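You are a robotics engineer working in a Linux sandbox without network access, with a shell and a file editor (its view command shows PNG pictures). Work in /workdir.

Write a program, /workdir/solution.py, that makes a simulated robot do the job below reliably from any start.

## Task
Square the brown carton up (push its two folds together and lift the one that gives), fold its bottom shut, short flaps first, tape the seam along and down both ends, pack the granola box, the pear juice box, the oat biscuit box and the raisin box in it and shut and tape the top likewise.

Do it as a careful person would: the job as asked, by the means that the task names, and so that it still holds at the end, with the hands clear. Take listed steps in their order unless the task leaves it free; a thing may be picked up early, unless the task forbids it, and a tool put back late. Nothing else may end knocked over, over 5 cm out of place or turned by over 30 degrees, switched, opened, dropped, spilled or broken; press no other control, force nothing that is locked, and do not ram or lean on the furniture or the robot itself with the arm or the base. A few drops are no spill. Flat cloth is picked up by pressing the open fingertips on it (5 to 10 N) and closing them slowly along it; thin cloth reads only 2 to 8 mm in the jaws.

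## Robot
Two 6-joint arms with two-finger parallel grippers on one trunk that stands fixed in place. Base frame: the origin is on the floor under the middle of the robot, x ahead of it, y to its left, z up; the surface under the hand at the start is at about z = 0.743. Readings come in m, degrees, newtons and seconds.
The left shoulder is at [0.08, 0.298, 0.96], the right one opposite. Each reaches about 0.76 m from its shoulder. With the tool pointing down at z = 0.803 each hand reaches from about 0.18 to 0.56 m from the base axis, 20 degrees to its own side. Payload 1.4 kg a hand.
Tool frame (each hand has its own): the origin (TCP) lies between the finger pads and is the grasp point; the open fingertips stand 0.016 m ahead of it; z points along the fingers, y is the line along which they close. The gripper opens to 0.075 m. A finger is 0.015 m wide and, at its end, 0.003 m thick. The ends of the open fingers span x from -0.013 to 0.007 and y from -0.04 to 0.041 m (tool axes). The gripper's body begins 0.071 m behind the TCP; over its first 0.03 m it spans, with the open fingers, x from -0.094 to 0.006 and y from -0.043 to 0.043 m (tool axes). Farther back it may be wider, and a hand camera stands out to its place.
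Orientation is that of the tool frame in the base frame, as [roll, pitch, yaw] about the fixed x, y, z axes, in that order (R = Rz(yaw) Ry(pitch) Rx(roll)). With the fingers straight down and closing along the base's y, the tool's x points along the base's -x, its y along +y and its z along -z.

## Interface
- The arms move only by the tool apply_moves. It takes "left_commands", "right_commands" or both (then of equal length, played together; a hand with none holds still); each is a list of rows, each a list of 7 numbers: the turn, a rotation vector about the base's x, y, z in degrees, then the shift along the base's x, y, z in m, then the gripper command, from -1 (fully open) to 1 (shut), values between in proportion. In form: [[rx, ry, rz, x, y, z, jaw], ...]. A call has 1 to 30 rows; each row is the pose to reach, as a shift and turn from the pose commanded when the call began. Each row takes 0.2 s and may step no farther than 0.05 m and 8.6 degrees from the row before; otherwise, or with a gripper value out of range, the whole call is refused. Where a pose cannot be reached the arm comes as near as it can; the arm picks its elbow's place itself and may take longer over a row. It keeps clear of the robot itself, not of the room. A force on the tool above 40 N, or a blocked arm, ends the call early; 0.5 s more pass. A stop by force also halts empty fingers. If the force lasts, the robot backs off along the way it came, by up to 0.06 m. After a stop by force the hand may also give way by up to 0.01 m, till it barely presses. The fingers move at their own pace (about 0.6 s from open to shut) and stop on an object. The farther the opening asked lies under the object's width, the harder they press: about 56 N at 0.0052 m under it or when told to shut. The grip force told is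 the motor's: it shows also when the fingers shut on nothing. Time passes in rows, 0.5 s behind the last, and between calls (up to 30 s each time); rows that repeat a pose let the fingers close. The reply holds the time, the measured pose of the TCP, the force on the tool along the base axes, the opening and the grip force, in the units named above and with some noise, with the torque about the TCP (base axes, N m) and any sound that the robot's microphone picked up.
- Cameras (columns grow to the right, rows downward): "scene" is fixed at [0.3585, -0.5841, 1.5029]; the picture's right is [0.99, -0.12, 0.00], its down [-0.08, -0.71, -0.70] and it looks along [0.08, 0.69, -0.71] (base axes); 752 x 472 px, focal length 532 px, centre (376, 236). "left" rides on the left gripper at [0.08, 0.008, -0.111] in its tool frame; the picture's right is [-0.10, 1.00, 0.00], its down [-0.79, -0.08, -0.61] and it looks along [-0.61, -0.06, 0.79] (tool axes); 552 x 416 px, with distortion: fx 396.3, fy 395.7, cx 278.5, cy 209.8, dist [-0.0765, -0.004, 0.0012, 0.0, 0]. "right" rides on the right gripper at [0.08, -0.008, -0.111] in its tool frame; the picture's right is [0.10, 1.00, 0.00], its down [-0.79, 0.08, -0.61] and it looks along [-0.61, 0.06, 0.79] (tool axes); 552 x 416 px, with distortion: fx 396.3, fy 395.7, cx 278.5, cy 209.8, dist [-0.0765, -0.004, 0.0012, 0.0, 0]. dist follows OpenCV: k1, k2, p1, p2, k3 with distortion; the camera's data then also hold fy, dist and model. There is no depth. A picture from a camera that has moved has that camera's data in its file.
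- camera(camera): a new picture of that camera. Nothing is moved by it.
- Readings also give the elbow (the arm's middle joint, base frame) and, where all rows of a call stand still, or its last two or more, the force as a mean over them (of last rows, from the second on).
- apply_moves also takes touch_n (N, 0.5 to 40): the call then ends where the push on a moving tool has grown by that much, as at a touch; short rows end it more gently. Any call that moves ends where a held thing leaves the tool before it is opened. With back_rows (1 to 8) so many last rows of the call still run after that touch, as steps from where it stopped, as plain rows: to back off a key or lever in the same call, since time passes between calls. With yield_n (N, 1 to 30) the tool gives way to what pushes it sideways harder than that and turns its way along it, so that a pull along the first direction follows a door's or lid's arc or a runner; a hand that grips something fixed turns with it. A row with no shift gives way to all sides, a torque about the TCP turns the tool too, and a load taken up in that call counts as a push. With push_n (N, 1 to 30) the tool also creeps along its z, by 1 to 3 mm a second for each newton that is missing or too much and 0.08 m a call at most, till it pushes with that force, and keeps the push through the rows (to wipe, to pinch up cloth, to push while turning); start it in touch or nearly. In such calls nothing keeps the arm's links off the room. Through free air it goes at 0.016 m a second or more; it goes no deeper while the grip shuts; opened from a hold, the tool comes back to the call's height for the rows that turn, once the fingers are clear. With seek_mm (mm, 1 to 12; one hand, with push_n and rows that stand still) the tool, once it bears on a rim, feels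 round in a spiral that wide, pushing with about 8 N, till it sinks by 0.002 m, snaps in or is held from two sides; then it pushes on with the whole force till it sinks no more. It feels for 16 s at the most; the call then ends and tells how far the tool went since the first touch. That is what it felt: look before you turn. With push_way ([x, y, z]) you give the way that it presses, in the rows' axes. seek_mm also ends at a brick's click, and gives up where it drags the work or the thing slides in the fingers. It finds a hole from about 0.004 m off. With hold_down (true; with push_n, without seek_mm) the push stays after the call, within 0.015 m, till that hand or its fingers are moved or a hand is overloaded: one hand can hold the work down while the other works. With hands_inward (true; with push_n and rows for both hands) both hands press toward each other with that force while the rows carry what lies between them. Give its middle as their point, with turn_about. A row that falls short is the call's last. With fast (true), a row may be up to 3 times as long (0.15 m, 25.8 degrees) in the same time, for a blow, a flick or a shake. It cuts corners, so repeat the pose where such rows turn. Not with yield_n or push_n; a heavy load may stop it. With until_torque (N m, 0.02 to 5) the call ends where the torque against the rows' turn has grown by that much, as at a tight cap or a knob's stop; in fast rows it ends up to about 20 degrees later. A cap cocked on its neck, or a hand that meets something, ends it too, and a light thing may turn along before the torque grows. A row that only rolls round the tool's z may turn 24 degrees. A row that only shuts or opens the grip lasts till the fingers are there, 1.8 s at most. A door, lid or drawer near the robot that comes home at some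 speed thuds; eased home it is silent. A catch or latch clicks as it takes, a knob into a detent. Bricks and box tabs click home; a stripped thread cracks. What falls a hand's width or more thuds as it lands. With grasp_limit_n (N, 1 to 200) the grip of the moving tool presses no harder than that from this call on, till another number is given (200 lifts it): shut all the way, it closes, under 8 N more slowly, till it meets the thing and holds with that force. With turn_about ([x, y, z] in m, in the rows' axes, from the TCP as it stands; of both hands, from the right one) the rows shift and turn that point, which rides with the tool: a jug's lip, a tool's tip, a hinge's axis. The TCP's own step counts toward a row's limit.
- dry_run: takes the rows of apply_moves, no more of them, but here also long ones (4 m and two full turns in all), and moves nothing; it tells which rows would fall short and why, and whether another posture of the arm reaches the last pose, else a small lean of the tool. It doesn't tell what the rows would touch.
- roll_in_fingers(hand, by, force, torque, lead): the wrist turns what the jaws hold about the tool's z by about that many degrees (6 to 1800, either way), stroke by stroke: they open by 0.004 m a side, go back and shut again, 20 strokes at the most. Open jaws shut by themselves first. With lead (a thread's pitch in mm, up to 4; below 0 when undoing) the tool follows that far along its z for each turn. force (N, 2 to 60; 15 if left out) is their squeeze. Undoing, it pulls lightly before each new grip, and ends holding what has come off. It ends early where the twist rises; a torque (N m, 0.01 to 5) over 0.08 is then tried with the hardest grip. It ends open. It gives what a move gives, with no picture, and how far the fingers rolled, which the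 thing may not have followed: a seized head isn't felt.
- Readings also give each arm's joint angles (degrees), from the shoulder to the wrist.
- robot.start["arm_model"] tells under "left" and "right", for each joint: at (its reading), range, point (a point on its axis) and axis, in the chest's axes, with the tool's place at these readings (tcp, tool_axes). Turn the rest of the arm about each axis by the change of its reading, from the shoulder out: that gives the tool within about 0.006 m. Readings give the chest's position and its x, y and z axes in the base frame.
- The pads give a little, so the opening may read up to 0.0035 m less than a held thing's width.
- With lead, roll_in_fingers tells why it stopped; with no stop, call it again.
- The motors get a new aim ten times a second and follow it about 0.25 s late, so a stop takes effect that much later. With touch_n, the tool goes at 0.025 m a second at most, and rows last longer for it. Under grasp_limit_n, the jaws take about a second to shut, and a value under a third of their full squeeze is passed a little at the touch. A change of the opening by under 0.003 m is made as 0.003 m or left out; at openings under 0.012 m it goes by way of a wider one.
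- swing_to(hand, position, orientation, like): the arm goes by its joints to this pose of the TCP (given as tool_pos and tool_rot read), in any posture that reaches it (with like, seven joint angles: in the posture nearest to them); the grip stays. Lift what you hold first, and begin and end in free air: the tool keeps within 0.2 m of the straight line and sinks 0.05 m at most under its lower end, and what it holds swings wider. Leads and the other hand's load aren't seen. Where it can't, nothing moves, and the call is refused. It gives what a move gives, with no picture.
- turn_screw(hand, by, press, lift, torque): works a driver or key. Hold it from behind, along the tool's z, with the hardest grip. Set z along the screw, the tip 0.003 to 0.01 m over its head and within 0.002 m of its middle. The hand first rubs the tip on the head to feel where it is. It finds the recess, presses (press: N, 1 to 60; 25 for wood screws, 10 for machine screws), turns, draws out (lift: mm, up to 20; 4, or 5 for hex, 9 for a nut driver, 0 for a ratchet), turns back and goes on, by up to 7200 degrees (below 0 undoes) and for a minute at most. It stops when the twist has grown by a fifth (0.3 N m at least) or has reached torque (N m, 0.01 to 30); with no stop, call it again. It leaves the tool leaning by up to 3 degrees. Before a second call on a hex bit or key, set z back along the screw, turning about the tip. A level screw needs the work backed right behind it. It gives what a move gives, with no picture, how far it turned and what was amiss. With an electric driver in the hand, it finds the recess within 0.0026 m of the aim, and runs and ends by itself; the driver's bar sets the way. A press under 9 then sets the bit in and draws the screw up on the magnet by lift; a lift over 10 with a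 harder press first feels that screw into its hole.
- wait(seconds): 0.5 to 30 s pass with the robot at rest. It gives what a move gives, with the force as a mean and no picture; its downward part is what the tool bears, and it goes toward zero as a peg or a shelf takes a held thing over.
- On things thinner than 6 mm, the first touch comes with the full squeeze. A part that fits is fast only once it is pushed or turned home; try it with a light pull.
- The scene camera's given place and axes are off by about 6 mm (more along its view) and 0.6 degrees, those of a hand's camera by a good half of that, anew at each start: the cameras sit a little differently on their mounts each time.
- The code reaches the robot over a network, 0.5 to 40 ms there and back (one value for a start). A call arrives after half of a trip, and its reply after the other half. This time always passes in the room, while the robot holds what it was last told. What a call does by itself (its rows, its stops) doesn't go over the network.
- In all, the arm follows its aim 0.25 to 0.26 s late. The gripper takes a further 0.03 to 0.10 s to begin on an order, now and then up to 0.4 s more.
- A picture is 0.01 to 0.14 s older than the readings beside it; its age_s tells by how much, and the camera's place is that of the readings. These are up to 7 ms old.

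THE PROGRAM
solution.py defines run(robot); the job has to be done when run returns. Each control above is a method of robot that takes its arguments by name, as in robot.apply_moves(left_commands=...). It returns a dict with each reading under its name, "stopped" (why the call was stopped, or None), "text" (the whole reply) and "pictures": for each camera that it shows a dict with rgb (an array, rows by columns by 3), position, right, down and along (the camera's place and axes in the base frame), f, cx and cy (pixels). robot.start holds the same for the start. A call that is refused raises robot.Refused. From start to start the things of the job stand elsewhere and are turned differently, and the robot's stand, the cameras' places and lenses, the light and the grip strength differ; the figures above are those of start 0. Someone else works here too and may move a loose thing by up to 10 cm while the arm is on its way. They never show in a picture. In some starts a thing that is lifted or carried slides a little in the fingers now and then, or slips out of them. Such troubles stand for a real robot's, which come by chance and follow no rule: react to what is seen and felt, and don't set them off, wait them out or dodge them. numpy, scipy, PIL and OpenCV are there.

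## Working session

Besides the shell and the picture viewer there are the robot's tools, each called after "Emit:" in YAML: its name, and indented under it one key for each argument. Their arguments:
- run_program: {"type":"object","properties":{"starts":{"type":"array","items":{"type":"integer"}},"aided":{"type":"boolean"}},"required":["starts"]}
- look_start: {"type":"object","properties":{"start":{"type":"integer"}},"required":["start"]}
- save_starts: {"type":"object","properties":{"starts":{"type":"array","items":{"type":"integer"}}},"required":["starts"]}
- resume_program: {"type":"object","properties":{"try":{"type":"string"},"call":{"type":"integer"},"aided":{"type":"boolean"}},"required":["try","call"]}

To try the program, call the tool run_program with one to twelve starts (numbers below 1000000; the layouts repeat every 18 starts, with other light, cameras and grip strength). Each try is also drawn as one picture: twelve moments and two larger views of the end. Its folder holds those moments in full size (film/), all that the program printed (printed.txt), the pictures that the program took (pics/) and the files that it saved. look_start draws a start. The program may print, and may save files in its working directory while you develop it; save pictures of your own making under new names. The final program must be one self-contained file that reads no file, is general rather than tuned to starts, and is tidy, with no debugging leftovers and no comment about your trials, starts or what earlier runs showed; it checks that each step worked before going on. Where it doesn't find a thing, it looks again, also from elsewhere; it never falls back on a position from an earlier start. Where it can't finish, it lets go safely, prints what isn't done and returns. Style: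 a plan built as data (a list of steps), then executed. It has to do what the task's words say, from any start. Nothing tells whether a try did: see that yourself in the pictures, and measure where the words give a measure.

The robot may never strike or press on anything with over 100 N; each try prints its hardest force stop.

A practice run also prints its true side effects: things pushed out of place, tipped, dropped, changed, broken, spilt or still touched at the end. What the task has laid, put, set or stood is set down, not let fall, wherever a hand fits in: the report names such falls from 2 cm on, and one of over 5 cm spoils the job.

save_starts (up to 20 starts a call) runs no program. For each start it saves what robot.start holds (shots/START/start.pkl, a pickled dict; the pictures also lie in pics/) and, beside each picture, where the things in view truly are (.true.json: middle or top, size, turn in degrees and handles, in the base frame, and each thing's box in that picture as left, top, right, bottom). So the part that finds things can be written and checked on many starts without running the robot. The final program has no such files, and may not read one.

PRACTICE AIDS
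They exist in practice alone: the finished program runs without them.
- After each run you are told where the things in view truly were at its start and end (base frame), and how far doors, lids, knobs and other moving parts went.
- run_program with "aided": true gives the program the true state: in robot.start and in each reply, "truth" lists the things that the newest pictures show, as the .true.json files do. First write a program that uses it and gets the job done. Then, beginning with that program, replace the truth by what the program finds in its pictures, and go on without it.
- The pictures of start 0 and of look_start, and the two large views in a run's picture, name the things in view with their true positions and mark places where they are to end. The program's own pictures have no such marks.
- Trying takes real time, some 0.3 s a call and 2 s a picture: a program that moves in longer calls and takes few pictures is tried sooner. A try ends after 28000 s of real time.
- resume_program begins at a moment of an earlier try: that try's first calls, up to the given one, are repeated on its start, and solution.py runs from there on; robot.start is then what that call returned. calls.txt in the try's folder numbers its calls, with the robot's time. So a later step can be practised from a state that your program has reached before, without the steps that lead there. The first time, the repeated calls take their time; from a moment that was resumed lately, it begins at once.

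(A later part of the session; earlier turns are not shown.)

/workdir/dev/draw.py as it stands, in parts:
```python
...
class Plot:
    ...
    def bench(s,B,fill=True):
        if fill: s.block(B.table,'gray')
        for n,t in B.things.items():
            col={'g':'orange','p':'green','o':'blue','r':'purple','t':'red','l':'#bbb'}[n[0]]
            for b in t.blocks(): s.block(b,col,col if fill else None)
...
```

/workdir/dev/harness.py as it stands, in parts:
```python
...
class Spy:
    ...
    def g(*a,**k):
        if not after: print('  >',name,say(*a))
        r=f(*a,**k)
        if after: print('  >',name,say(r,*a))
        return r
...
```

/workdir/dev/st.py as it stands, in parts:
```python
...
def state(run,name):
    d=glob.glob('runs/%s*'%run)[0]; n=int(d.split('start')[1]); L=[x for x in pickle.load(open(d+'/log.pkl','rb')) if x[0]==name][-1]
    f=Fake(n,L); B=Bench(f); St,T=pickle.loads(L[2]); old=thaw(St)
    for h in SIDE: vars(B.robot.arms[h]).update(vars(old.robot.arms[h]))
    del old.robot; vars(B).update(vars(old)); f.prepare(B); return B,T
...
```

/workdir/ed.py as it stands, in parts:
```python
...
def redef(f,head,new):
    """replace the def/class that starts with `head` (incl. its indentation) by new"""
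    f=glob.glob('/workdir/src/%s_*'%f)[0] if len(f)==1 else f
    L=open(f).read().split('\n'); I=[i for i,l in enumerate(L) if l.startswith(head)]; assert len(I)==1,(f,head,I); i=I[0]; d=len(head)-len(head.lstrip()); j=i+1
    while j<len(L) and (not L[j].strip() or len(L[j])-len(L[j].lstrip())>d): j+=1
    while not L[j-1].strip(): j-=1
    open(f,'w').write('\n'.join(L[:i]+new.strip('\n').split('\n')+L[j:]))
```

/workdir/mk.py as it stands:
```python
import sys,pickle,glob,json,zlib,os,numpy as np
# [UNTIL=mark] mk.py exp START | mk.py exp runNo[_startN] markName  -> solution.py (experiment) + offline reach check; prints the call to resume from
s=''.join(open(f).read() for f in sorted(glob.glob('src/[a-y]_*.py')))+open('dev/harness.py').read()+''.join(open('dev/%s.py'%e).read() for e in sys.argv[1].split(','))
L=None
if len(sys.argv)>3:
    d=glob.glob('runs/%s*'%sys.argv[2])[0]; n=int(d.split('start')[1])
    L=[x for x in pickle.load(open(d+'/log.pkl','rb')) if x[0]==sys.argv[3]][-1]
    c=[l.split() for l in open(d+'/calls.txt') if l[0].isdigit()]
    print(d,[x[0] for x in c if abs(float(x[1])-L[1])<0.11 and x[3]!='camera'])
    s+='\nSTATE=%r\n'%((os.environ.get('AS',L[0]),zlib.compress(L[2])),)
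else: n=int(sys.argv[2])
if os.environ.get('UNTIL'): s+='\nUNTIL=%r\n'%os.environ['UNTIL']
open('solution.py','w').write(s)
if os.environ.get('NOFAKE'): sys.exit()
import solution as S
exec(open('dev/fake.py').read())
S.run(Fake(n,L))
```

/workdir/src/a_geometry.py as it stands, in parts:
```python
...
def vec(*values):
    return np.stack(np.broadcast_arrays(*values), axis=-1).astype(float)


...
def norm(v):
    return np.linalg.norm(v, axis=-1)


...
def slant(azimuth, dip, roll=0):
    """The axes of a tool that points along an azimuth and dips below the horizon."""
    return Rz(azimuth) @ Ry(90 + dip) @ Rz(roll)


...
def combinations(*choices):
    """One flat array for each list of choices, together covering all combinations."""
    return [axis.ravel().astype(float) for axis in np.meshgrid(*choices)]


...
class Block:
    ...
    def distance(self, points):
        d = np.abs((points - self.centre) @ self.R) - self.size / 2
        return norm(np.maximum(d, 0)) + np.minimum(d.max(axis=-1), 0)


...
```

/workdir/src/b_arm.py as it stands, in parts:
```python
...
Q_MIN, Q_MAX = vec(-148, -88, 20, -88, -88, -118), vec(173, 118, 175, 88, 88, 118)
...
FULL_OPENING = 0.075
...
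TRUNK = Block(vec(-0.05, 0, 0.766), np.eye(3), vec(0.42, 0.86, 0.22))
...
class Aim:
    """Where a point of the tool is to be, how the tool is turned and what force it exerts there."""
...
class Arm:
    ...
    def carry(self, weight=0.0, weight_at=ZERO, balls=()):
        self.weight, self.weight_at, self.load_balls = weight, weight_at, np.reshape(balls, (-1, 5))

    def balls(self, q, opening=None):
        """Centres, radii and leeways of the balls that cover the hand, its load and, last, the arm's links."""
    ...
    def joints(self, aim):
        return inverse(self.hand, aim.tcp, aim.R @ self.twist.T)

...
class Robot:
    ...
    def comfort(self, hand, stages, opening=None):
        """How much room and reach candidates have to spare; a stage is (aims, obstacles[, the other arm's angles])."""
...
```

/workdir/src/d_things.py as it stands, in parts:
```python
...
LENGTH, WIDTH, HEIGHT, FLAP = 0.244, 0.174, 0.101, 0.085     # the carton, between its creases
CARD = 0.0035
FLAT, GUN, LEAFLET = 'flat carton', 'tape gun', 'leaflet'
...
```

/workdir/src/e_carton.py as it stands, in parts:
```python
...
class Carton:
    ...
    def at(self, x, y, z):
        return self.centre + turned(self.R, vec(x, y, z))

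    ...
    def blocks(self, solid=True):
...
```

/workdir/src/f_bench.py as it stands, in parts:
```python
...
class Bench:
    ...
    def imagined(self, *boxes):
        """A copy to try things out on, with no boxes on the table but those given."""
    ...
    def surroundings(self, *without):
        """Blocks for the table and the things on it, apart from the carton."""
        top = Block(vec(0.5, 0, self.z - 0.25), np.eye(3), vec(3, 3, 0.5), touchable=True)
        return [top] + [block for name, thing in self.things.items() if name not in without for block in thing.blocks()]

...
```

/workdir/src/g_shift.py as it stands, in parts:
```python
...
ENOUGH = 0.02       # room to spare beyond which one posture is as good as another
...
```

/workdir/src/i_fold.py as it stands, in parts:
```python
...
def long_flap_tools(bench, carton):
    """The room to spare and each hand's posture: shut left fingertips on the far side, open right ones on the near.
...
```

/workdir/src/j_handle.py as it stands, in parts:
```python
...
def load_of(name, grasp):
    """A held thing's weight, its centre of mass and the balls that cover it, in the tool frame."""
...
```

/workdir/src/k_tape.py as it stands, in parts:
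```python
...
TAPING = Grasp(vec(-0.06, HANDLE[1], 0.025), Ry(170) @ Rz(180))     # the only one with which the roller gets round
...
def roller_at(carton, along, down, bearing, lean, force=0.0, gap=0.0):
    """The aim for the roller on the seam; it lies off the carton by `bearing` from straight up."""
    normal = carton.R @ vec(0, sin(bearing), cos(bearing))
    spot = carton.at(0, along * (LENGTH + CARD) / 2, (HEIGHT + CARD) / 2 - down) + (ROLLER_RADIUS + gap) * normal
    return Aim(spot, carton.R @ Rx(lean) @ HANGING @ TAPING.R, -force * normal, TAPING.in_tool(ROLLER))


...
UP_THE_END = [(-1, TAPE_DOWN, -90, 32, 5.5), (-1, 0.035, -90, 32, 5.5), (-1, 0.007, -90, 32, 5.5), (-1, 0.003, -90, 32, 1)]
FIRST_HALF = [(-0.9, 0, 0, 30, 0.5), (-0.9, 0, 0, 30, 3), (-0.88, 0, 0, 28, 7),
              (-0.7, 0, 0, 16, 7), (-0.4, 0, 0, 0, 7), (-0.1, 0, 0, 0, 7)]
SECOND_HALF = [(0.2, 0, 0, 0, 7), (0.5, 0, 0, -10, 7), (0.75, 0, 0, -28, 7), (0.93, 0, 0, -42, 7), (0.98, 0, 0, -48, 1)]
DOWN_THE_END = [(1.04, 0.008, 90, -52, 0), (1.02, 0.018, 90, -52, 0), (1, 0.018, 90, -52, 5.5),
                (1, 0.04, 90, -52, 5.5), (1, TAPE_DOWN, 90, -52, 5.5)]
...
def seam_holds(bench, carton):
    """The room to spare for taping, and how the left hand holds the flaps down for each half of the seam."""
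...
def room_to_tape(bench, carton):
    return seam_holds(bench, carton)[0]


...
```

```bash
cd /workdir && cat dev/st.py; cat > /tmp/a.py <<'E'
exec(open('dev/st.py').read())
B,T=state('071','pack4'); B=B.imagined()
c0=B.carton
for based in (True,False):
  print('based',based)
  for yaw in (28,38,48,58,68):
    print('yaw',yaw)
    for x in (.39,.42,.45,.48,.51,.54):
        row=[]
        for y in (-.27,-.23,-.19,-.15,-.11,-.07,-.03,.01):
            c=replace(c0,place=vec(x,y,B.z),yaw=yaw,based=based)
            Bb=B.imagined(); Bb.things={}
            way=[roller_at(c,*m) for m in UP_THE_END+FIRST_HALF+SECOND_HALF+DOWN_THE_END]
            js=[B.robot.arms['right'].joints(a) for a in way]; i=np.argmin([s for _,s in js]); q,s=js[i]
            m=np.minimum(q-Q_MIN,Q_MAX-q); j=np.argmin(m)+1 if m.min()<=s+1e-6 else 0
            row.append('%4.0f|%3.0f m%-2d J%d'%(max(-99,room_to_tape(Bb,c)*1000),max(-99,s*2),i,j))
        print('  %.2f'%x,'  '.join(row))
E
python3 /tmp/a.py
```

```text
import pickle,glob,solution as S
from solution import *
exec(open('dev/fake.py').read())
def state(run,name):
    d=glob.glob('runs/%s*'%run)[0]; n=int(d.split('start')[1]); L=[x for x in pickle.load(open(d+'/log.pkl','rb')) if x[0]==name][-1]
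    f=Fake(n,L); B=Bench(f); St,T=pickle.loads(L[2]); old=thaw(St)
    for h in SIDE: vars(B.robot.arms[h]).update(vars(old.robot.arms[h]))
    del old.robot; vars(B).update(vars(old)); f.prepare(B); return B,T
exec(open('dev/draw.py').read())
VAR=sorted([n for n in pickle.load(open('dev/maps.pkl','rb')) if n!=24],key=lambda n:(n%18,n))
def fresh(n):
    f=Fake(n); B=Bench(Spy(f)); B.robot.api.bot=B.robot; f.prepare(B); B.survey(); return B
based True
yaw 28
  0.39  -16| 26 m19 J4   -16| 35 m0  J5   -16| 44 m0  J5   -16| 52 m15 J5   -16| 51 m15 J5   -16| 50 m15 J5   -16| 49 m15 J5   -16| 49 m15 J5
  0.42   12| 23 m19 J4    12| 33 m19 J4     8| 44 m19 J4    -2| 55 m19 J4   -11| 59 m15 J5    -6| 57 m15 J5    -0| 56 m15 J5    -1| 55 m15 J5
  0.45   11| 22 m19 J4    -2| 32 m19 J4    -2| 43 m19 J4   -10| 54 m19 J4   -12| 65 m19 J4   -12| 65 m15 J5    -4| 63 m15 J5    -1| 61 m15 J5
  0.48    8| 23 m19 J4    -4| 33 m19 J4    -1| 44 m19 J4   -13| 54 m19 J4   -19| 66 m19 J4   -17| 72 m15 J5   -13| 69 m15 J5    -4| 67 m15 J5
  0.51  -16| 26 m19 J4    -7| 35 m19 J4   -12| 45 m19 J4    -4| 56 m19 J4   -25| 68 m19 J4   -42| 79 m15 J5   -50| 76 m15 J5   -50| 60 m15 J0
  0.54  -47| 24 m3  J0   -26| 38 m19 J4   -12| 48 m19 J4   -12| 59 m19 J4   -12| 70 m19 J4    -4| 83 m19 J4   -13| 82 m15 J5   -12| 49 m15 J0
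yaw 38
  0.39  -19|  7 m19 J3   -19| 20 m19 J4   -19| 29 m19 J4   -19| 39 m19 J4   -19| 49 m19 J4   -19| 60 m19 J4   -19| 61 m15 J5   -19| 61 m15 J5
  0.42   -8|  6 m19 J4    -8| 16 m19 J4    -8| 26 m19 J4    -8| 36 m19 J4    -8| 47 m19 J4    -8| 58 m19 J4    -8| 69 m15 J5    -8| 68 m15 J5
  0.45    4|  4 m19 J4    15| 15 m19 J4    20| 25 m19 J4    20| 35 m19 J4    20| 46 m19 J4    11| 57 m19 J4    -1| 69 m19 J4    -3| 75 m15 J5
  0.48    5|  5 m19 J4    15| 15 m19 J4    20| 25 m19 J4    19| 36 m19 J4    11| 46 m19 J4    -1| 57 m19 J4    -5| 69 m19 J4    -7| 82 m15 J5
  0.51  -12|-12 m2  J3    17| 17 m19 J4    17| 27 m19 J4    10| 37 m19 J4    -1| 47 m19 J4   -10| 59 m19 J4   -24| 70 m19 J4   -12| 84 m19 J4
  0.54  -36|-36 m3  J0   -12|-12 m0  J3     9|  9 m3  J0    -1| 27 m3  J0    -2| 41 m3  J0   -13| 52 m3  J0   -13| 60 m3  J0   -20| 64 m3  J0
yaw 48
  0.39  -18|-18 m19 J3    -1| -1 m19 J3   -19| 13 m19 J4   -19| 22 m19 J4   -19| 31 m19 J4   -19| 41 m19 J4   -19| 51 m19 J4   -19| 62 m19 J4
  0.42  -19|-19 m19 J3    -1| -1 m19 J4   -18|  9 m19 J4   -18| 19 m19 J4   -18| 29 m19 J4   -18| 39 m19 J4   -18| 50 m19 J4   -18| 61 m19 J4
  0.45  -17|-17 m19 J4    -4| -4 m19 J4     7|  7 m19 J4     7| 17 m19 J4     7| 28 m19 J4     7| 38 m19 J4     7| 49 m19 J4     7| 60 m19 J4
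  0.48  -38|-38 m3  J0   -12|-12 m1  J3     8|  8 m19 J4    18| 18 m19 J4    21| 28 m19 J4    18| 38 m19 J4    20| 49 m19 J4    17| 60 m19 J4
  0.51  -66|-66 m3  J0   -40|-40 m3  J0   -18|-18 m3  J0   -12|-12 m2  J3    12| 12 m3  J0    20| 22 m3  J0    20| 29 m3  J0    11| 32 m3  J0
  0.54  -95|-95 m3  J0   -71|-71 m3  J0   -51|-51 m3  J0   -35|-35 m3  J0   -22|-22 m3  J0   -12|-12 m0  J3   -12|-12 m2  J3   -12|-12 m2  J3
yaw 58
  0.39  -66|-66 m3  J0   -27|-27 m19 J3   -10|-10 m19 J3   -19|  5 m19 J4   -19| 14 m19 J4   -19| 23 m19 J4   -19| 33 m19 J4   -19| 43 m19 J4
  0.42  -79|-79 m3  J0   -30|-30 m19 J4   -11|-11 m19 J3   -19|  1 m19 J4   -19| 11 m19 J4   -19| 21 m19 J4   -19| 31 m19 J4   -19| 41 m19 J4
  0.45  -96|-96 m3  J0   -47|-47 m3  J0   -15|-15 m3  J0    -1| -1 m19 J4     1| 10 m19 J4     1| 20 m19 J4     1| 30 m19 J4     1| 38 m3  J0
  0.48  -99|-99 m3  J0   -74|-74 m3  J0   -46|-46 m3  J0   -26|-26 m3  J0   -13|-13 m3  J0   -12|-12 m2  J3     1|  1 m3  J0     3|  3 m3  J0
  0.51  -99|-99 m3  J0   -99|-99 m3  J0   -78|-78 m3  J0   -60|-60 m3  J0   -47|-47 m3  J0   -39|-39 m3  J0   -34|-34 m3  J0   -33|-33 m3  J0
  0.54  -99|-99 m3  J0   -99|-99 m3  J0   -99|-99 m3  J0   -93|-93 m3  J0   -82|-82 m3  J0   -74|-74 m3  J0   -69|-69 m3  J0   -68|-68 m3  J0
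yaw 68
  0.39  -99|-99 m3  J0   -99|-99 m3  J0   -38|-38 m3  J0   -20|-20 m19 J3    -4| -4 m19 J4   -19|  6 m19 J4   -19| 15 m19 J4   -19| 25 m19 J4
  0.42  -99|-99 m3  J0   -99|-99 m19 J2   -63|-63 m3  J0   -25|-25 m3  J0   -12|-12 m2  J3   -19|  3 m19 J4   -19| 12 m3  J0   -19| 12 m3  J0
  0.45  -99|-99 m3  J0   -99|-99 m3  J0   -90|-90 m3  J0   -56|-56 m3  J0   -37|-37 m3  J0   -27|-27 m3  J0   -23|-23 m3  J0   -23|-23 m3  J0
  0.48  -99|-99 m3  J0   -99|-99 m3  J0   -99|-99 m3  J0   -89|-89 m3  J0   -72|-72 m3  J0   -62|-62 m3  J0   -58|-58 m3  J0   -59|-59 m3  J0
  0.51  -99|-99 m3  J0   -99|-99 m3  J0   -99|-99 m3  J0   -99|-99 m3  J0   -99|-99 m3  J0   -98|-98 m3  J0   -94|-94 m3  J0   -94|-94 m3  J0
  0.54  -99|-99 m3  J0   -99|-99 m3  J0   -99|-99 m3  J0   -99|-99 m3  J0   -99|-99 m3  J0   -99|-99 m3  J0   -99|-99 m3  J0   -99|-99 m3  J0
based False
yaw 28
  0.39   19| 28 m0  J5    13| 35 m0  J5    -0| 44 m0  J5    -3| 52 m15 J5   -16| 51 m15 J5   -33| 50 m15 J5   -40| 49 m15 J5    -3| 49 m15 J5
  0.42   16| 33 m0  J5     9| 40 m0  J5    -0| 48 m0  J5    -2| 57 m0  J5   -16| 59 m15 J5   -24| 57 m15 J5    -2| 56 m15 J5   -12| 55 m15 J5
  0.45   16| 37 m0  J5    -1| 44 m0  J5   -12| 52 m0  J5    -1| 61 m0  J5   -12| 67 m15 J5   -12| 65 m15 J5   -16| 63 m15 J5   -29| 52 m15 J0
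  0.48    7| 41 m0  J5    -1| 48 m0  J5   -12| 55 m0  J5    -1| 64 m0  J5   -14| 73 m0  J5   -31| 72 m15 J5   -36| 69 m15 J5   -35| 45 m15 J0
  0.51  -24| 22 m3  J0   -12| 48 m3  J0   -15| 59 m0  J5   -12| 67 m0  J5   -10| 75 m0  J5   -12| 79 m15 J5    -5| 76 m15 J5    -0| 37 m15 J0
  0.54  -56|-12 m2  J3   -35| 19 m3  J0   -18| 41 m3  J0   -12| 60 m3  J0   -12| 75 m3  J0    -2| 85 m15 J5   -15| 70 m15 J0   -17| 27 m15 J0
yaw 38
  0.39   20| 20 m0  J5    20| 26 m0  J5    18| 34 m0  J5    19| 43 m0  J5    20| 52 m0  J5     5| 61 m15 J5    -2| 61 m15 J5   -11| 61 m15 J5
  0.42   20| 23 m0  J5    20| 30 m0  J5    20| 37 m0  J5    20| 46 m0  J5    14| 55 m0  J5    -0| 64 m0  J5    -3| 69 m15 J5    -9| 68 m15 J5
  0.45   16| 16 m3  J0    20| 33 m0  J5    20| 40 m0  J5    16| 48 m0  J5    -2| 57 m0  J5    -4| 66 m0  J5   -23| 76 m0  J5   -41| 75 m15 J5
  0.48  -12|-12 m2  J3    18| 18 m3  J0    19| 41 m3  J0     5| 51 m0  J5    -1| 59 m0  J5    -7| 68 m0  J5   -23| 77 m0  J5   -24| 82 m15 J5
  0.51  -35|-35 m3  J0   -12|-12 m2  J3    11| 11 m3  J0     4| 29 m3  J0    -5| 44 m3  J0    -5| 56 m3  J0    -1| 64 m3  J0   -12| 68 m3  J0
  0.54  -63|-63 m3  J0   -40|-40 m3  J0   -19|-19 m3  J0   -12|-12 m2  J3    -6| 12 m3  J0    -6| 23 m3  J0   -16| 31 m3  J0   -30| 35 m3  J0
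yaw 48
  0.39  -12|-12 m2  J3    13| 18 m0  J5    21| 25 m0  J5    21| 33 m0  J5    21| 41 m0  J5    21| 50 m0  J5    19| 60 m0  J5    -1| 70 m0  J5
  0.42  -25|-25 m3  J0    12| 13 m3  J0    21| 27 m0  J5    21| 35 m0  J5    21| 43 m0  J5    21| 52 m0  J5    19| 61 m0  J5    -3| 70 m0  J5
  0.45  -45|-45 m3  J0   -12|-12 m2  J3    13| 13 m3  J0    21| 33 m3  J0    21| 45 m0  J5    18| 53 m0  J5    15| 61 m0  J5    -3| 70 m0  J5
  0.48  -69|-69 m3  J0   -39|-39 m3  J0   -16|-16 m3  J0     2|  2 m3  J0    17| 17 m3  J0    18| 27 m3  J0    11| 34 m3  J0    -4| 37 m3  J0
  0.51  -94|-94 m3  J0   -68|-68 m3  J0   -47|-47 m3  J0   -29|-29 m3  J0   -16|-16 m3  J0   -12|-12 m2  J3    -1| -1 m3  J3    -8|  4 m3  J0
  0.54  -99|-99 m3  J0   -97|-97 m3  J0   -77|-77 m3  J0   -61|-61 m3  J0   -48|-48 m3  J0   -39|-39 m3  J0   -33|-33 m3  J0   -30|-30 m3  J0
yaw 58
  0.39  -99|-99 m3  J0   -37|-37 m3  J0     2|  8 m3  J0    21| 23 m0  J5    21| 31 m0  J5    21| 39 m0  J5    21| 48 m0  J5    21| 56 m0  J5
  0.42  -99|-99 m3  J0   -56|-56 m3  J0   -18|-18 m3  J0     7|  7 m3  J0    21| 23 m3  J0    21| 34 m3  J0    21| 40 m3  J0    21| 42 m3  J0
  0.45  -99|-99 m3  J0   -79|-79 m3  J0   -46|-46 m3  J0   -24|-24 m3  J0   -12|-12 m2  J3     1|  1 m3  J0     7|  7 m3  J0     9|  9 m3  J0
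  0.48  -99|-99 m3  J0   -99|-99 m3  J0   -75|-75 m3  J0   -55|-55 m3  J0   -41|-41 m3  J0   -32|-32 m3  J0   -26|-26 m3  J0   -25|-25 m3  J0
  0.51  -99|-99 m3  J0   -99|-99 m3  J0   -99|-99 m3  J0   -87|-87 m3  J0   -74|-74 m3  J0   -65|-65 m3  J0   -60|-60 m3  J0   -59|-59 m3  J0
  0.54  -99|-99 m3  J0   -99|-99 m3  J0   -99|-99 m3  J0   -99|-99 m3  J0   -99|-99 m3  J0   -99|-99 m3  J0   -94|-94 m3  J0   -93|-93 m3  J0
yaw 68
  0.39  -99|-99 m3  J0   -99|-99 m3  J0   -73|-73 m3  J0   -28|-28 m3  J0   -12|-12 m2  J3    10| 10 m3  J0    16| 16 m3  J0    17| 17 m3  J0
  0.42  -99|-99 m3  J0   -99|-99 m3  J0   -96|-96 m3  J0   -57|-57 m3  J0   -34|-34 m3  J0   -23|-23 m3  J0   -17|-17 m3  J0   -17|-17 m3  J0
  0.45  -99|-99 m3  J0   -99|-99 m3  J0   -99|-99 m3  J0   -87|-87 m3  J0   -67|-67 m3  J0   -56|-56 m3  J0   -51|-51 m3  J0   -50|-50 m3  J0
  0.48  -99|-99 m3  J0   -99|-99 m3  J0   -99|-99 m3  J0   -99|-99 m3  J0   -99|-99 m3  J0   -89|-89 m3  J0   -85|-85 m3  J0   -84|-84 m3  J0
  0.51  -99|-99 m3  J0   -99|-99 m3  J0   -99|-99 m3  J0   -99|-99 m3  J0   -99|-99 m3  J0   -99|-99 m3  J0   -99|-99 m3  J0   -99|-99 m3  J0
  0.54  -99|-99 m3  J0   -99|-99 m3  J0   -99|-99 m3  J0   -99|-99 m3  J0   -99|-99 m3  J0   -99|-99 m3  J0   -99|-99 m3  J0   -99|-99 m3  J0
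```

```bash
cd /workdir && cat ed.py; cat > /tmp/e.py <<'E'
from ed import *
redef('k','def seam_holds','''def seam_holds(bench, carton):
    """The room to spare for taping, and how the left hand holds the flaps down for each half of the seam."""
    robot, around = bench.imagined().robot, bench.surroundings(GUN)
    robot.arms['right'].carry(*load_of(GUN, TAPING))
    robot.arms['right'].opening = 0.0
    choices = [((0, 0.085), (-90, 55, 0), combinations((0, -15, 15, 30), (0, 10, -7), (0,)), FULL_OPENING,
                UP_THE_END[::3] + FIRST_HALF[1::2]),
               ((0.07, 0.05), (-150, 25, -70), combinations(range(-15, 61, 15), (0, 10, 20, -7), (0, 35, 70)), 0.0,
                SECOND_HALF[::2] + DOWN_THE_END[::4])]
    shut, least, holds = around + carton.shut().blocks(), 1.0, []
    for spot, posture, changes, opening, marks in choices:
        robot.arms['left'].opening = opening
        aims = Aim(carton.at(*spot, HEIGHT / 2 + CARD), carton.R @ slant(*(vec(*changes) + posture).T))
        way = [roller_at(carton, *mark) for mark in marks]
        spare = robot.comfort('left', [(aims, shut)] + [(aims, [], robot.arms['right'].joints(aim)[0]) for aim in way])
        best = np.argmax(np.minimum(spare, ENOUGH) - norm(vec(*changes)) / 10000)
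        least = min(least, spare[best], robot.comfort('right', [(aim, around) for aim in way])[0])
        holds.append(aims[best])
    return least, holds
''')
E
python3 /tmp/e.py; NOFAKE=1 python3 mk.py p 14; cat > /tmp/a.py <<'E'
exec(open('dev/st.py').read())
import time
B,T=state('071','pack4'); B=B.imagined()
c0=B.carton; t=time.time()
Bb=B.imagined(); Bb.things={}
for yaw in (28,38,48,58):
    print('yaw',yaw)
    for x in (.36,.39,.42,.45,.48,.51):
      row=[]
      for based in (True,False):
       for f in (room_to_tape,lambda b,c:long_flap_tools(b,c)[0]):
        for y in (-.27,-.23,-.19,-.15,-.11,-.07,-.03,.01):
            c=replace(c0,place=vec(x,y,B.z),yaw=yaw,based=based)
            s=f(Bb,c)*1000
            row.append('%2.0f'%s if s>0 else ' .')
        row.append('|')
      print('  %.2f'%x,' '.join(row))
print(time.time()-t)
E
python3 /tmp/a.py
```

```text
import glob
def sub(f,a,b):
    f=glob.glob('/workdir/src/%s_*'%f)[0] if len(f)==1 else f
    s=open(f).read(); assert s.count(a)==1,(f,s.count(a),a); open(f,'w').write(s.replace(a,b))
def redef(f,head,new):
    """replace the def/class that starts with `head` (incl. its indentation) by new"""
    f=glob.glob('/workdir/src/%s_*'%f)[0] if len(f)==1 else f
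    L=open(f).read().split('\n'); I=[i for i,l in enumerate(L) if l.startswith(head)]; assert len(I)==1,(f,head,I); i=I[0]; d=len(head)-len(head.lstrip()); j=i+1
    while j<len(L) and (not L[j].strip() or len(L[j])-len(L[j].lstrip())>d): j+=1
    while not L[j-1].strip(): j-=1
    open(f,'w').write('\n'.join(L[:i]+new.strip('\n').split('\n')+L[j:]))
yaw 28
  0.36  .  .  .  .  .  .  .  . |  7 13 13 13 13 13 13 13 | 20 19 12  3  .  .  .  . |  7  7 13 13 13 13 13  5 |
  0.39  .  .  .  .  .  .  .  . |  3  7 13 13 13 13 13 13 | 19 13  .  .  .  .  .  . |  .  2  7  7  7 11  2  5 |
  0.42 12 12  8  .  .  .  .  . |  .  .  7  7  7 10  9  5 | 19  9  .  .  .  .  .  . |  .  .  .  .  .  .  2  2 |
  0.45 11  0  .  .  .  .  .  . |  .  .  .  .  .  2  2  2 | 16  .  .  .  .  .  .  . |  .  .  .  .  .  .  .  . |
  0.48  8  .  .  .  .  .  .  . |  .  .  .  .  .  .  .  1 |  7  .  .  .  .  .  .  . |  .  .  .  .  .  .  .  . |
  0.51  .  .  .  .  .  .  .  . |  .  .  .  .  .  .  .  . |  .  .  .  .  .  .  .  . |  .  .  .  .  .  .  .  . |
yaw 38
  0.36  .  .  .  .  .  .  .  . | 13 13 14 21 21 21 21 15 | 16 21 21 21 20 12  .  . | 13 17 17 17 20 13 13 13 |
  0.39  .  .  .  .  .  .  .  . | 13 13 17 17 21 18 12 13 | 20 20 18 19 20  5  .  . |  7 13 13 13 13 13 13 13 |
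  0.42  .  .  .  .  .  .  .  . |  7 13 13 13 13 13 13 13 | 20 23 23 20 14  .  .  . |  7  7 13 13 13 13 13 13 |
  0.45  4 15 20 20 20 12  2  . |  2  7 13 13 13 13 13 13 | 16 20 20 16  2  .  .  . |  .  4  7  7  8 13 12  7 |
  0.48  5 15 20 19 11  0  .  . |  .  .  7  7  7 12 12  7 |  . 18 19  5  .  .  .  . |  .  .  .  3  7  7  .  2 |
  0.51  . 17 17 10  2  .  .  . |  .  .  .  .  .  .  1  2 |  .  . 11  4  .  .  .  . |  .  .  .  .  .  .  .  . |
yaw 48
  0.36  .  .  .  .  .  .  .  . | 21 21 21 21 21 21 21 21 |  . 15 21 21 21 21 19  . | 21 21 21 21 21 21 21 20 |
  0.39  .  .  .  .  .  .  .  . | 21 21 21 21 21 21 21 21 |  . 13 21 21 21 21 19  . | 17 20 21 21 21 21 21 13 |
  0.42  .  .  .  .  .  .  .  . | 17 21 21 21 21 21 21 21 |  . 12 21 21 21 21 19  1 | 13 17 17 20 21 21 13 13 |
  0.45  .  .  7  7  7  7  7  7 | 13 17 17 20 21 21 21 15 |  .  . 13 21 21 18 16  . |  7 13 13 17 17 13 13 13 |
  0.48  .  .  8 18 21 18 23 17 |  7 13 13 13 13 13 13 13 |  .  .  .  2 17 18 11  . |  5  7 10 13 13 13 13 13 |
  0.51  .  .  .  . 12 22 20 11 |  .  7  8 13 13 13 13 13 |  .  .  .  .  .  .  .  . |  .  .  7  7  7 13 13 10 |
yaw 58
  0.36  .  .  .  .  .  .  .  . | 21 21 21 21 21 21 21 21 |  .  .  6 21 21 21 21 21 | 21 21 21 21 21 21 21 21 |
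  0.39  .  .  .  .  .  .  .  . | 21 21 21 21 21 21 21 21 |  .  .  2 21 21 21 21 21 | 21 21 21 21 21 21 21 21 |
  0.42  .  .  .  .  .  .  .  . | 21 21 21 21 21 21 21 21 |  .  .  .  7 21 21 21 21 | 21 21 21 21 21 21 21 21 |
  0.45  .  .  .  .  1  1  1  1 | 21 21 21 21 21 21 21 21 |  .  .  .  .  .  1  7  9 | 17 19 21 21 21 21 21 21 |
  0.48  .  .  .  .  .  .  1  3 | 17 19 21 21 21 21 21 21 |  .  .  .  .  .  .  .  . | 12 17 17 21 21 21 21 21 |
  0.51  .  .  .  .  .  .  .  . | 10 17 17 20 21 21 21 21 |  .  .  .  .  .  .  .  . |  7  9 15 17 17 17 17 13 |
12.932643413543701
```

```bash
cd /workdir && cat > /tmp/a.py <<'E'
exec(open('dev/st.py').read())
B,T=state('071','pack4'); B=B.imagined()
c=replace(B.carton,place=vec(.42,-.11,B.z),yaw=48); a=B.robot.arms['right']; a.carry(*load_of(GUN,TAPING)); a.opening=0
for m in UP_THE_END+FIRST_HALF[::2]+SECOND_HALF+DOWN_THE_END:
    aim=roller_at(c,*m); q,s=a.joints(aim); C,r,_=a.balls(q); g=TRUNK.distance(C)-r; i=np.argmin(g); g2=B.table.distance(C)-r
    print(m,q.round(),'%.0f'%(g[i]*1000),i-len(r),C[i],aim.tcp,'%.0f'%(g2.min()*1000))
E
python3 /tmp/a.py; cat src/j_handle.py
```

```text
(-1, 0.065, -90, 32, 5.5) [-15.  47.  88. -29. -66.  14.] 110 -1 [ 0.154 -0.325  1.031] [ 0.623 -0.287  0.926] 14
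(-1, 0.035, -90, 32, 5.5) [-15.  44.  87. -24. -66.  14.] 115 -1 [ 0.15  -0.324  1.036] [ 0.623 -0.287  0.956] 44
(-1, 0.007, -90, 32, 5.5) [-15.  41.  85. -19. -66.  14.] 118 -1 [ 0.147 -0.323  1.039] [ 0.623 -0.287  0.984] 72
(-1, 0.003, -90, 32, 1) [-15.  41.  84. -19. -66.  14.] 119 -1 [ 0.146 -0.323  1.04 ] [ 0.623 -0.287  0.988] 76
(-0.9, 0, 0, 30, 0.5) [-13.  33.  92. -20. -65.  13.] 127 -1 [ 0.136 -0.318  1.048] [ 0.6   -0.267  1.008] 92
(-0.88, 0, 0, 28, 7) [-12.  31.  95. -20. -64.  11.] 129 -1 [ 0.133 -0.316  1.05 ] [ 0.594 -0.262  1.012] 92
(-0.4, 0, 0, 0, 7) [  4.  -2. 128. -24. -44. -10.] 145 -1 [ 0.076 -0.299  1.066] [ 0.483 -0.161  1.051] 99
(0.2, 0, 0, 0, 7) [ 15. -13. 137. -25. -33.  -8.] 142 -1 [ 0.056 -0.301  1.063] [ 0.428 -0.112  1.051] 99
(0.5, 0, 0, -10, 7) [ 33. -22. 143. -23. -14. -15.] 137 -1 [ 0.044 -0.31   1.058] [ 0.374 -0.063  1.053] 100
(0.75, 0, 0, -28, 7) [ 61. -21. 147. -29.  16. -29.] 109 -15 [ 0.235 -0.119  0.989] [ 0.304 -0.     1.042] 102
(0.93, 0, 0, -42, 7) [ 78.  -8. 147. -41.  35. -41.] 79 -15 [ 0.194 -0.082  0.976] [0.255 0.044 1.02 ] 101
(0.98, 0, 0, -48, 1) [ 83.  -2. 146. -47.  41. -46.] 67 -15 [ 0.18  -0.07   0.968] [0.237 0.06  1.008] 101
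(1.04, 0.008, 90, -52, 0) [ 88.   9. 144. -56.  46. -50.] 38 -15 [ 0.159 -0.051  0.941] [0.214 0.08  0.978] 80
(1.02, 0.018, 90, -52, 0) [ 88.  11. 146. -59.  46. -50.] 28 -15 [ 0.161 -0.052  0.931] [0.216 0.079 0.968] 70
(1, 0.018, 90, -52, 5.5) [ 88.  11. 146. -60.  45. -50.] 28 -15 [ 0.163 -0.054  0.931] [0.218 0.077 0.968] 70
(1, 0.04, 90, -52, 5.5) [ 88.  16. 147. -66.  45. -50.] 6 -15 [ 0.163 -0.054  0.909] [0.218 0.077 0.946] 48
(1, 0.065, 90, -52, 5.5) [ 88.  23. 148. -74.  45. -50.] -18 -15 [ 0.163 -0.054  0.884] [0.218 0.077 0.921] 23


# ---------------------------------------------------------------- picking things up and putting them down

@dataclass
class Grasp:
    """The tool's pose in the frame of the thing that it holds."""
    p: np.ndarray
    R: np.ndarray

    def __getitem__(self, index):
        return Grasp(self.p[index], self.R[index])

    def on(self, place, yaw):
        return Aim(place + turned(Rz(yaw), self.p), Rz(yaw) @ self.R, point=ZERO)

    def in_tool(self, point):
        return (point - self.p) @ self.R


def jaws_for(name):
    """How wide the jaws read on a thing, how far they open for it and how hard they may press."""
    if name == GUN:
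        return HANDLE_SIZE[1], 0.06, 200
    return SIZE[name][1] - 0.003, FULL_OPENING, 12


def load_of(name, grasp):
    """A held thing's weight, its centre of mass and the balls that cover it, in the tool frame."""
    if name == GUN:
        balls = [(ROLL, 0.06, 0.015), (ROLLER + vec(-0.016, 0.01, 0), 0.034, 0.04),
                 (HANDLE - 0.04 * EX, 0.025, 0.02), (HANDLE + 0.01 * EX, 0.025, 0.02)]
        weight, middle = 3.5, vec(0.02, 0, ROLL[2])
    else:
        length, width, height = SIZE[name]
        balls = [(vec(x * (length - height), y * (width - height), height) / 2, height / 2 + 0.002, 0.025)
                 for x in (-1, 0, 1) for y in (-1, 1)]
        weight, middle = 0.8, height / 2 * UP
    return weight, grasp.in_tool(middle), [(*grasp.in_tool(centre), radius, leeway) for centre, radius, leeway in balls]


def lifted(aim):
    return aim.shifted(0.055 * UP - 0.01 * aim.R[..., 2])


def ease_of(bench, hand, thing, grasp):
    """The room to spare for taking a thing with a grasp, or for putting it down."""
    aim, obstacles = grasp.on(thing.place, thing.yaw), bench.obstacles(thing.name)
    return bench.robot.comfort(hand, [(aim, obstacles), (lifted(aim), obstacles)], jaws_for(thing.name)[1])


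def confirm(bench, hand, name):
    """A closer look at a thing that a hand is about to touch."""
    thing, seen = bench.things[name], bench.find(name, hand)
    if norm(seen.place - thing.place) > 0.02 or abs(seen.yaw - thing.yaw) > 10:
        raise Failed(f'the {name} has been moved')
    return seen


def sits_in_jaws(bench, hand, name):
    return abs(bench.robot.opening(hand) - jaws_for(name)[0]) < 0.005


def let_go(bench, name, opening=None):
    hand, _ = bench.held.pop(name)
    bench.robot.arms[hand].carry()
    bench.robot.grip(**{hand: opening or jaws_for(name)[1]})


def pick_up(bench, hand, name, grasp):
    """Look at a thing closely, take it with a grasp and lift it off the table."""
    robot, thing = bench.robot, bench.things[name]
    _, opening, squeeze = jaws_for(name)
    hover = hover_over(bench, hand, grasp.on(thing.place, thing.yaw))
    robot.travel(bench.obstacles(), opening, **{OTHER[hand]: bench.resting(OTHER[hand]), hand: hover})
    thing = confirm(bench, hand, name)
    aim = grasp.on(thing.place, thing.yaw)
    robot.travel(bench.obstacles(name), **{hand: lifted(aim)})
    robot.settle(hand)
    robot.move(step=0.012, **{hand: aim})
    robot.grip(squeeze, **{hand: 0.0})
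    if not sits_in_jaws(bench, hand, name):
        robot.grip(**{hand: opening})
        raise Failed(f'the {name} does not sit in the jaws')
    robot.arms[hand].carry(*load_of(name, grasp))
    bench.held[name] = hand, grasp
    robot.move(step=0.02, **{hand: lifted(aim)})


def hover_over(bench, hand, aim):
    """A pose near a grasp from which the hand's camera sees what is to be grasped."""
    rise, back, lean = combinations((0.07, 0.1, 0.13), (0, 0.03, 0.06, 0.09), range(-30, 31, 10))
    aims = Aim(aim.p + rise[:, None] * UP + back[:, None] * unit(aim.R[:, 0] * LEVEL), aim.R @ Ry(lean), point=ZERO)
    sight = unit(aim.p - aims.p - aims.R @ CAMERA)
    off_centre = norm(sight - aims.R @ vec(-0.5, 0, 0.866))
    spare = bench.robot.comfort(hand, [(aims, bench.obstacles())], FULL_OPENING)
    return aims[np.argmax(np.minimum(spare, ENOUGH) - 0.03 * off_centre - 0.1 * np.abs(rise - 0.1))]


def put_down(bench, hand, grasp, goal):
    """Set the held thing down as `goal` and let it go."""
    robot, aim = bench.robot, grasp.on(goal.place, goal.yaw)
    robot.travel(bench.obstacles(goal.name), pace=0.7, **{hand: lifted(aim)})
    robot.settle(hand)
    robot.move(step=0.008, rest=2, **{hand: aim.shifted(-0.002 * UP)})
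    bench.things[goal.name] = goal
    let_go(bench, goal.name)
    robot.move(**{hand: lifted(aim)})
```

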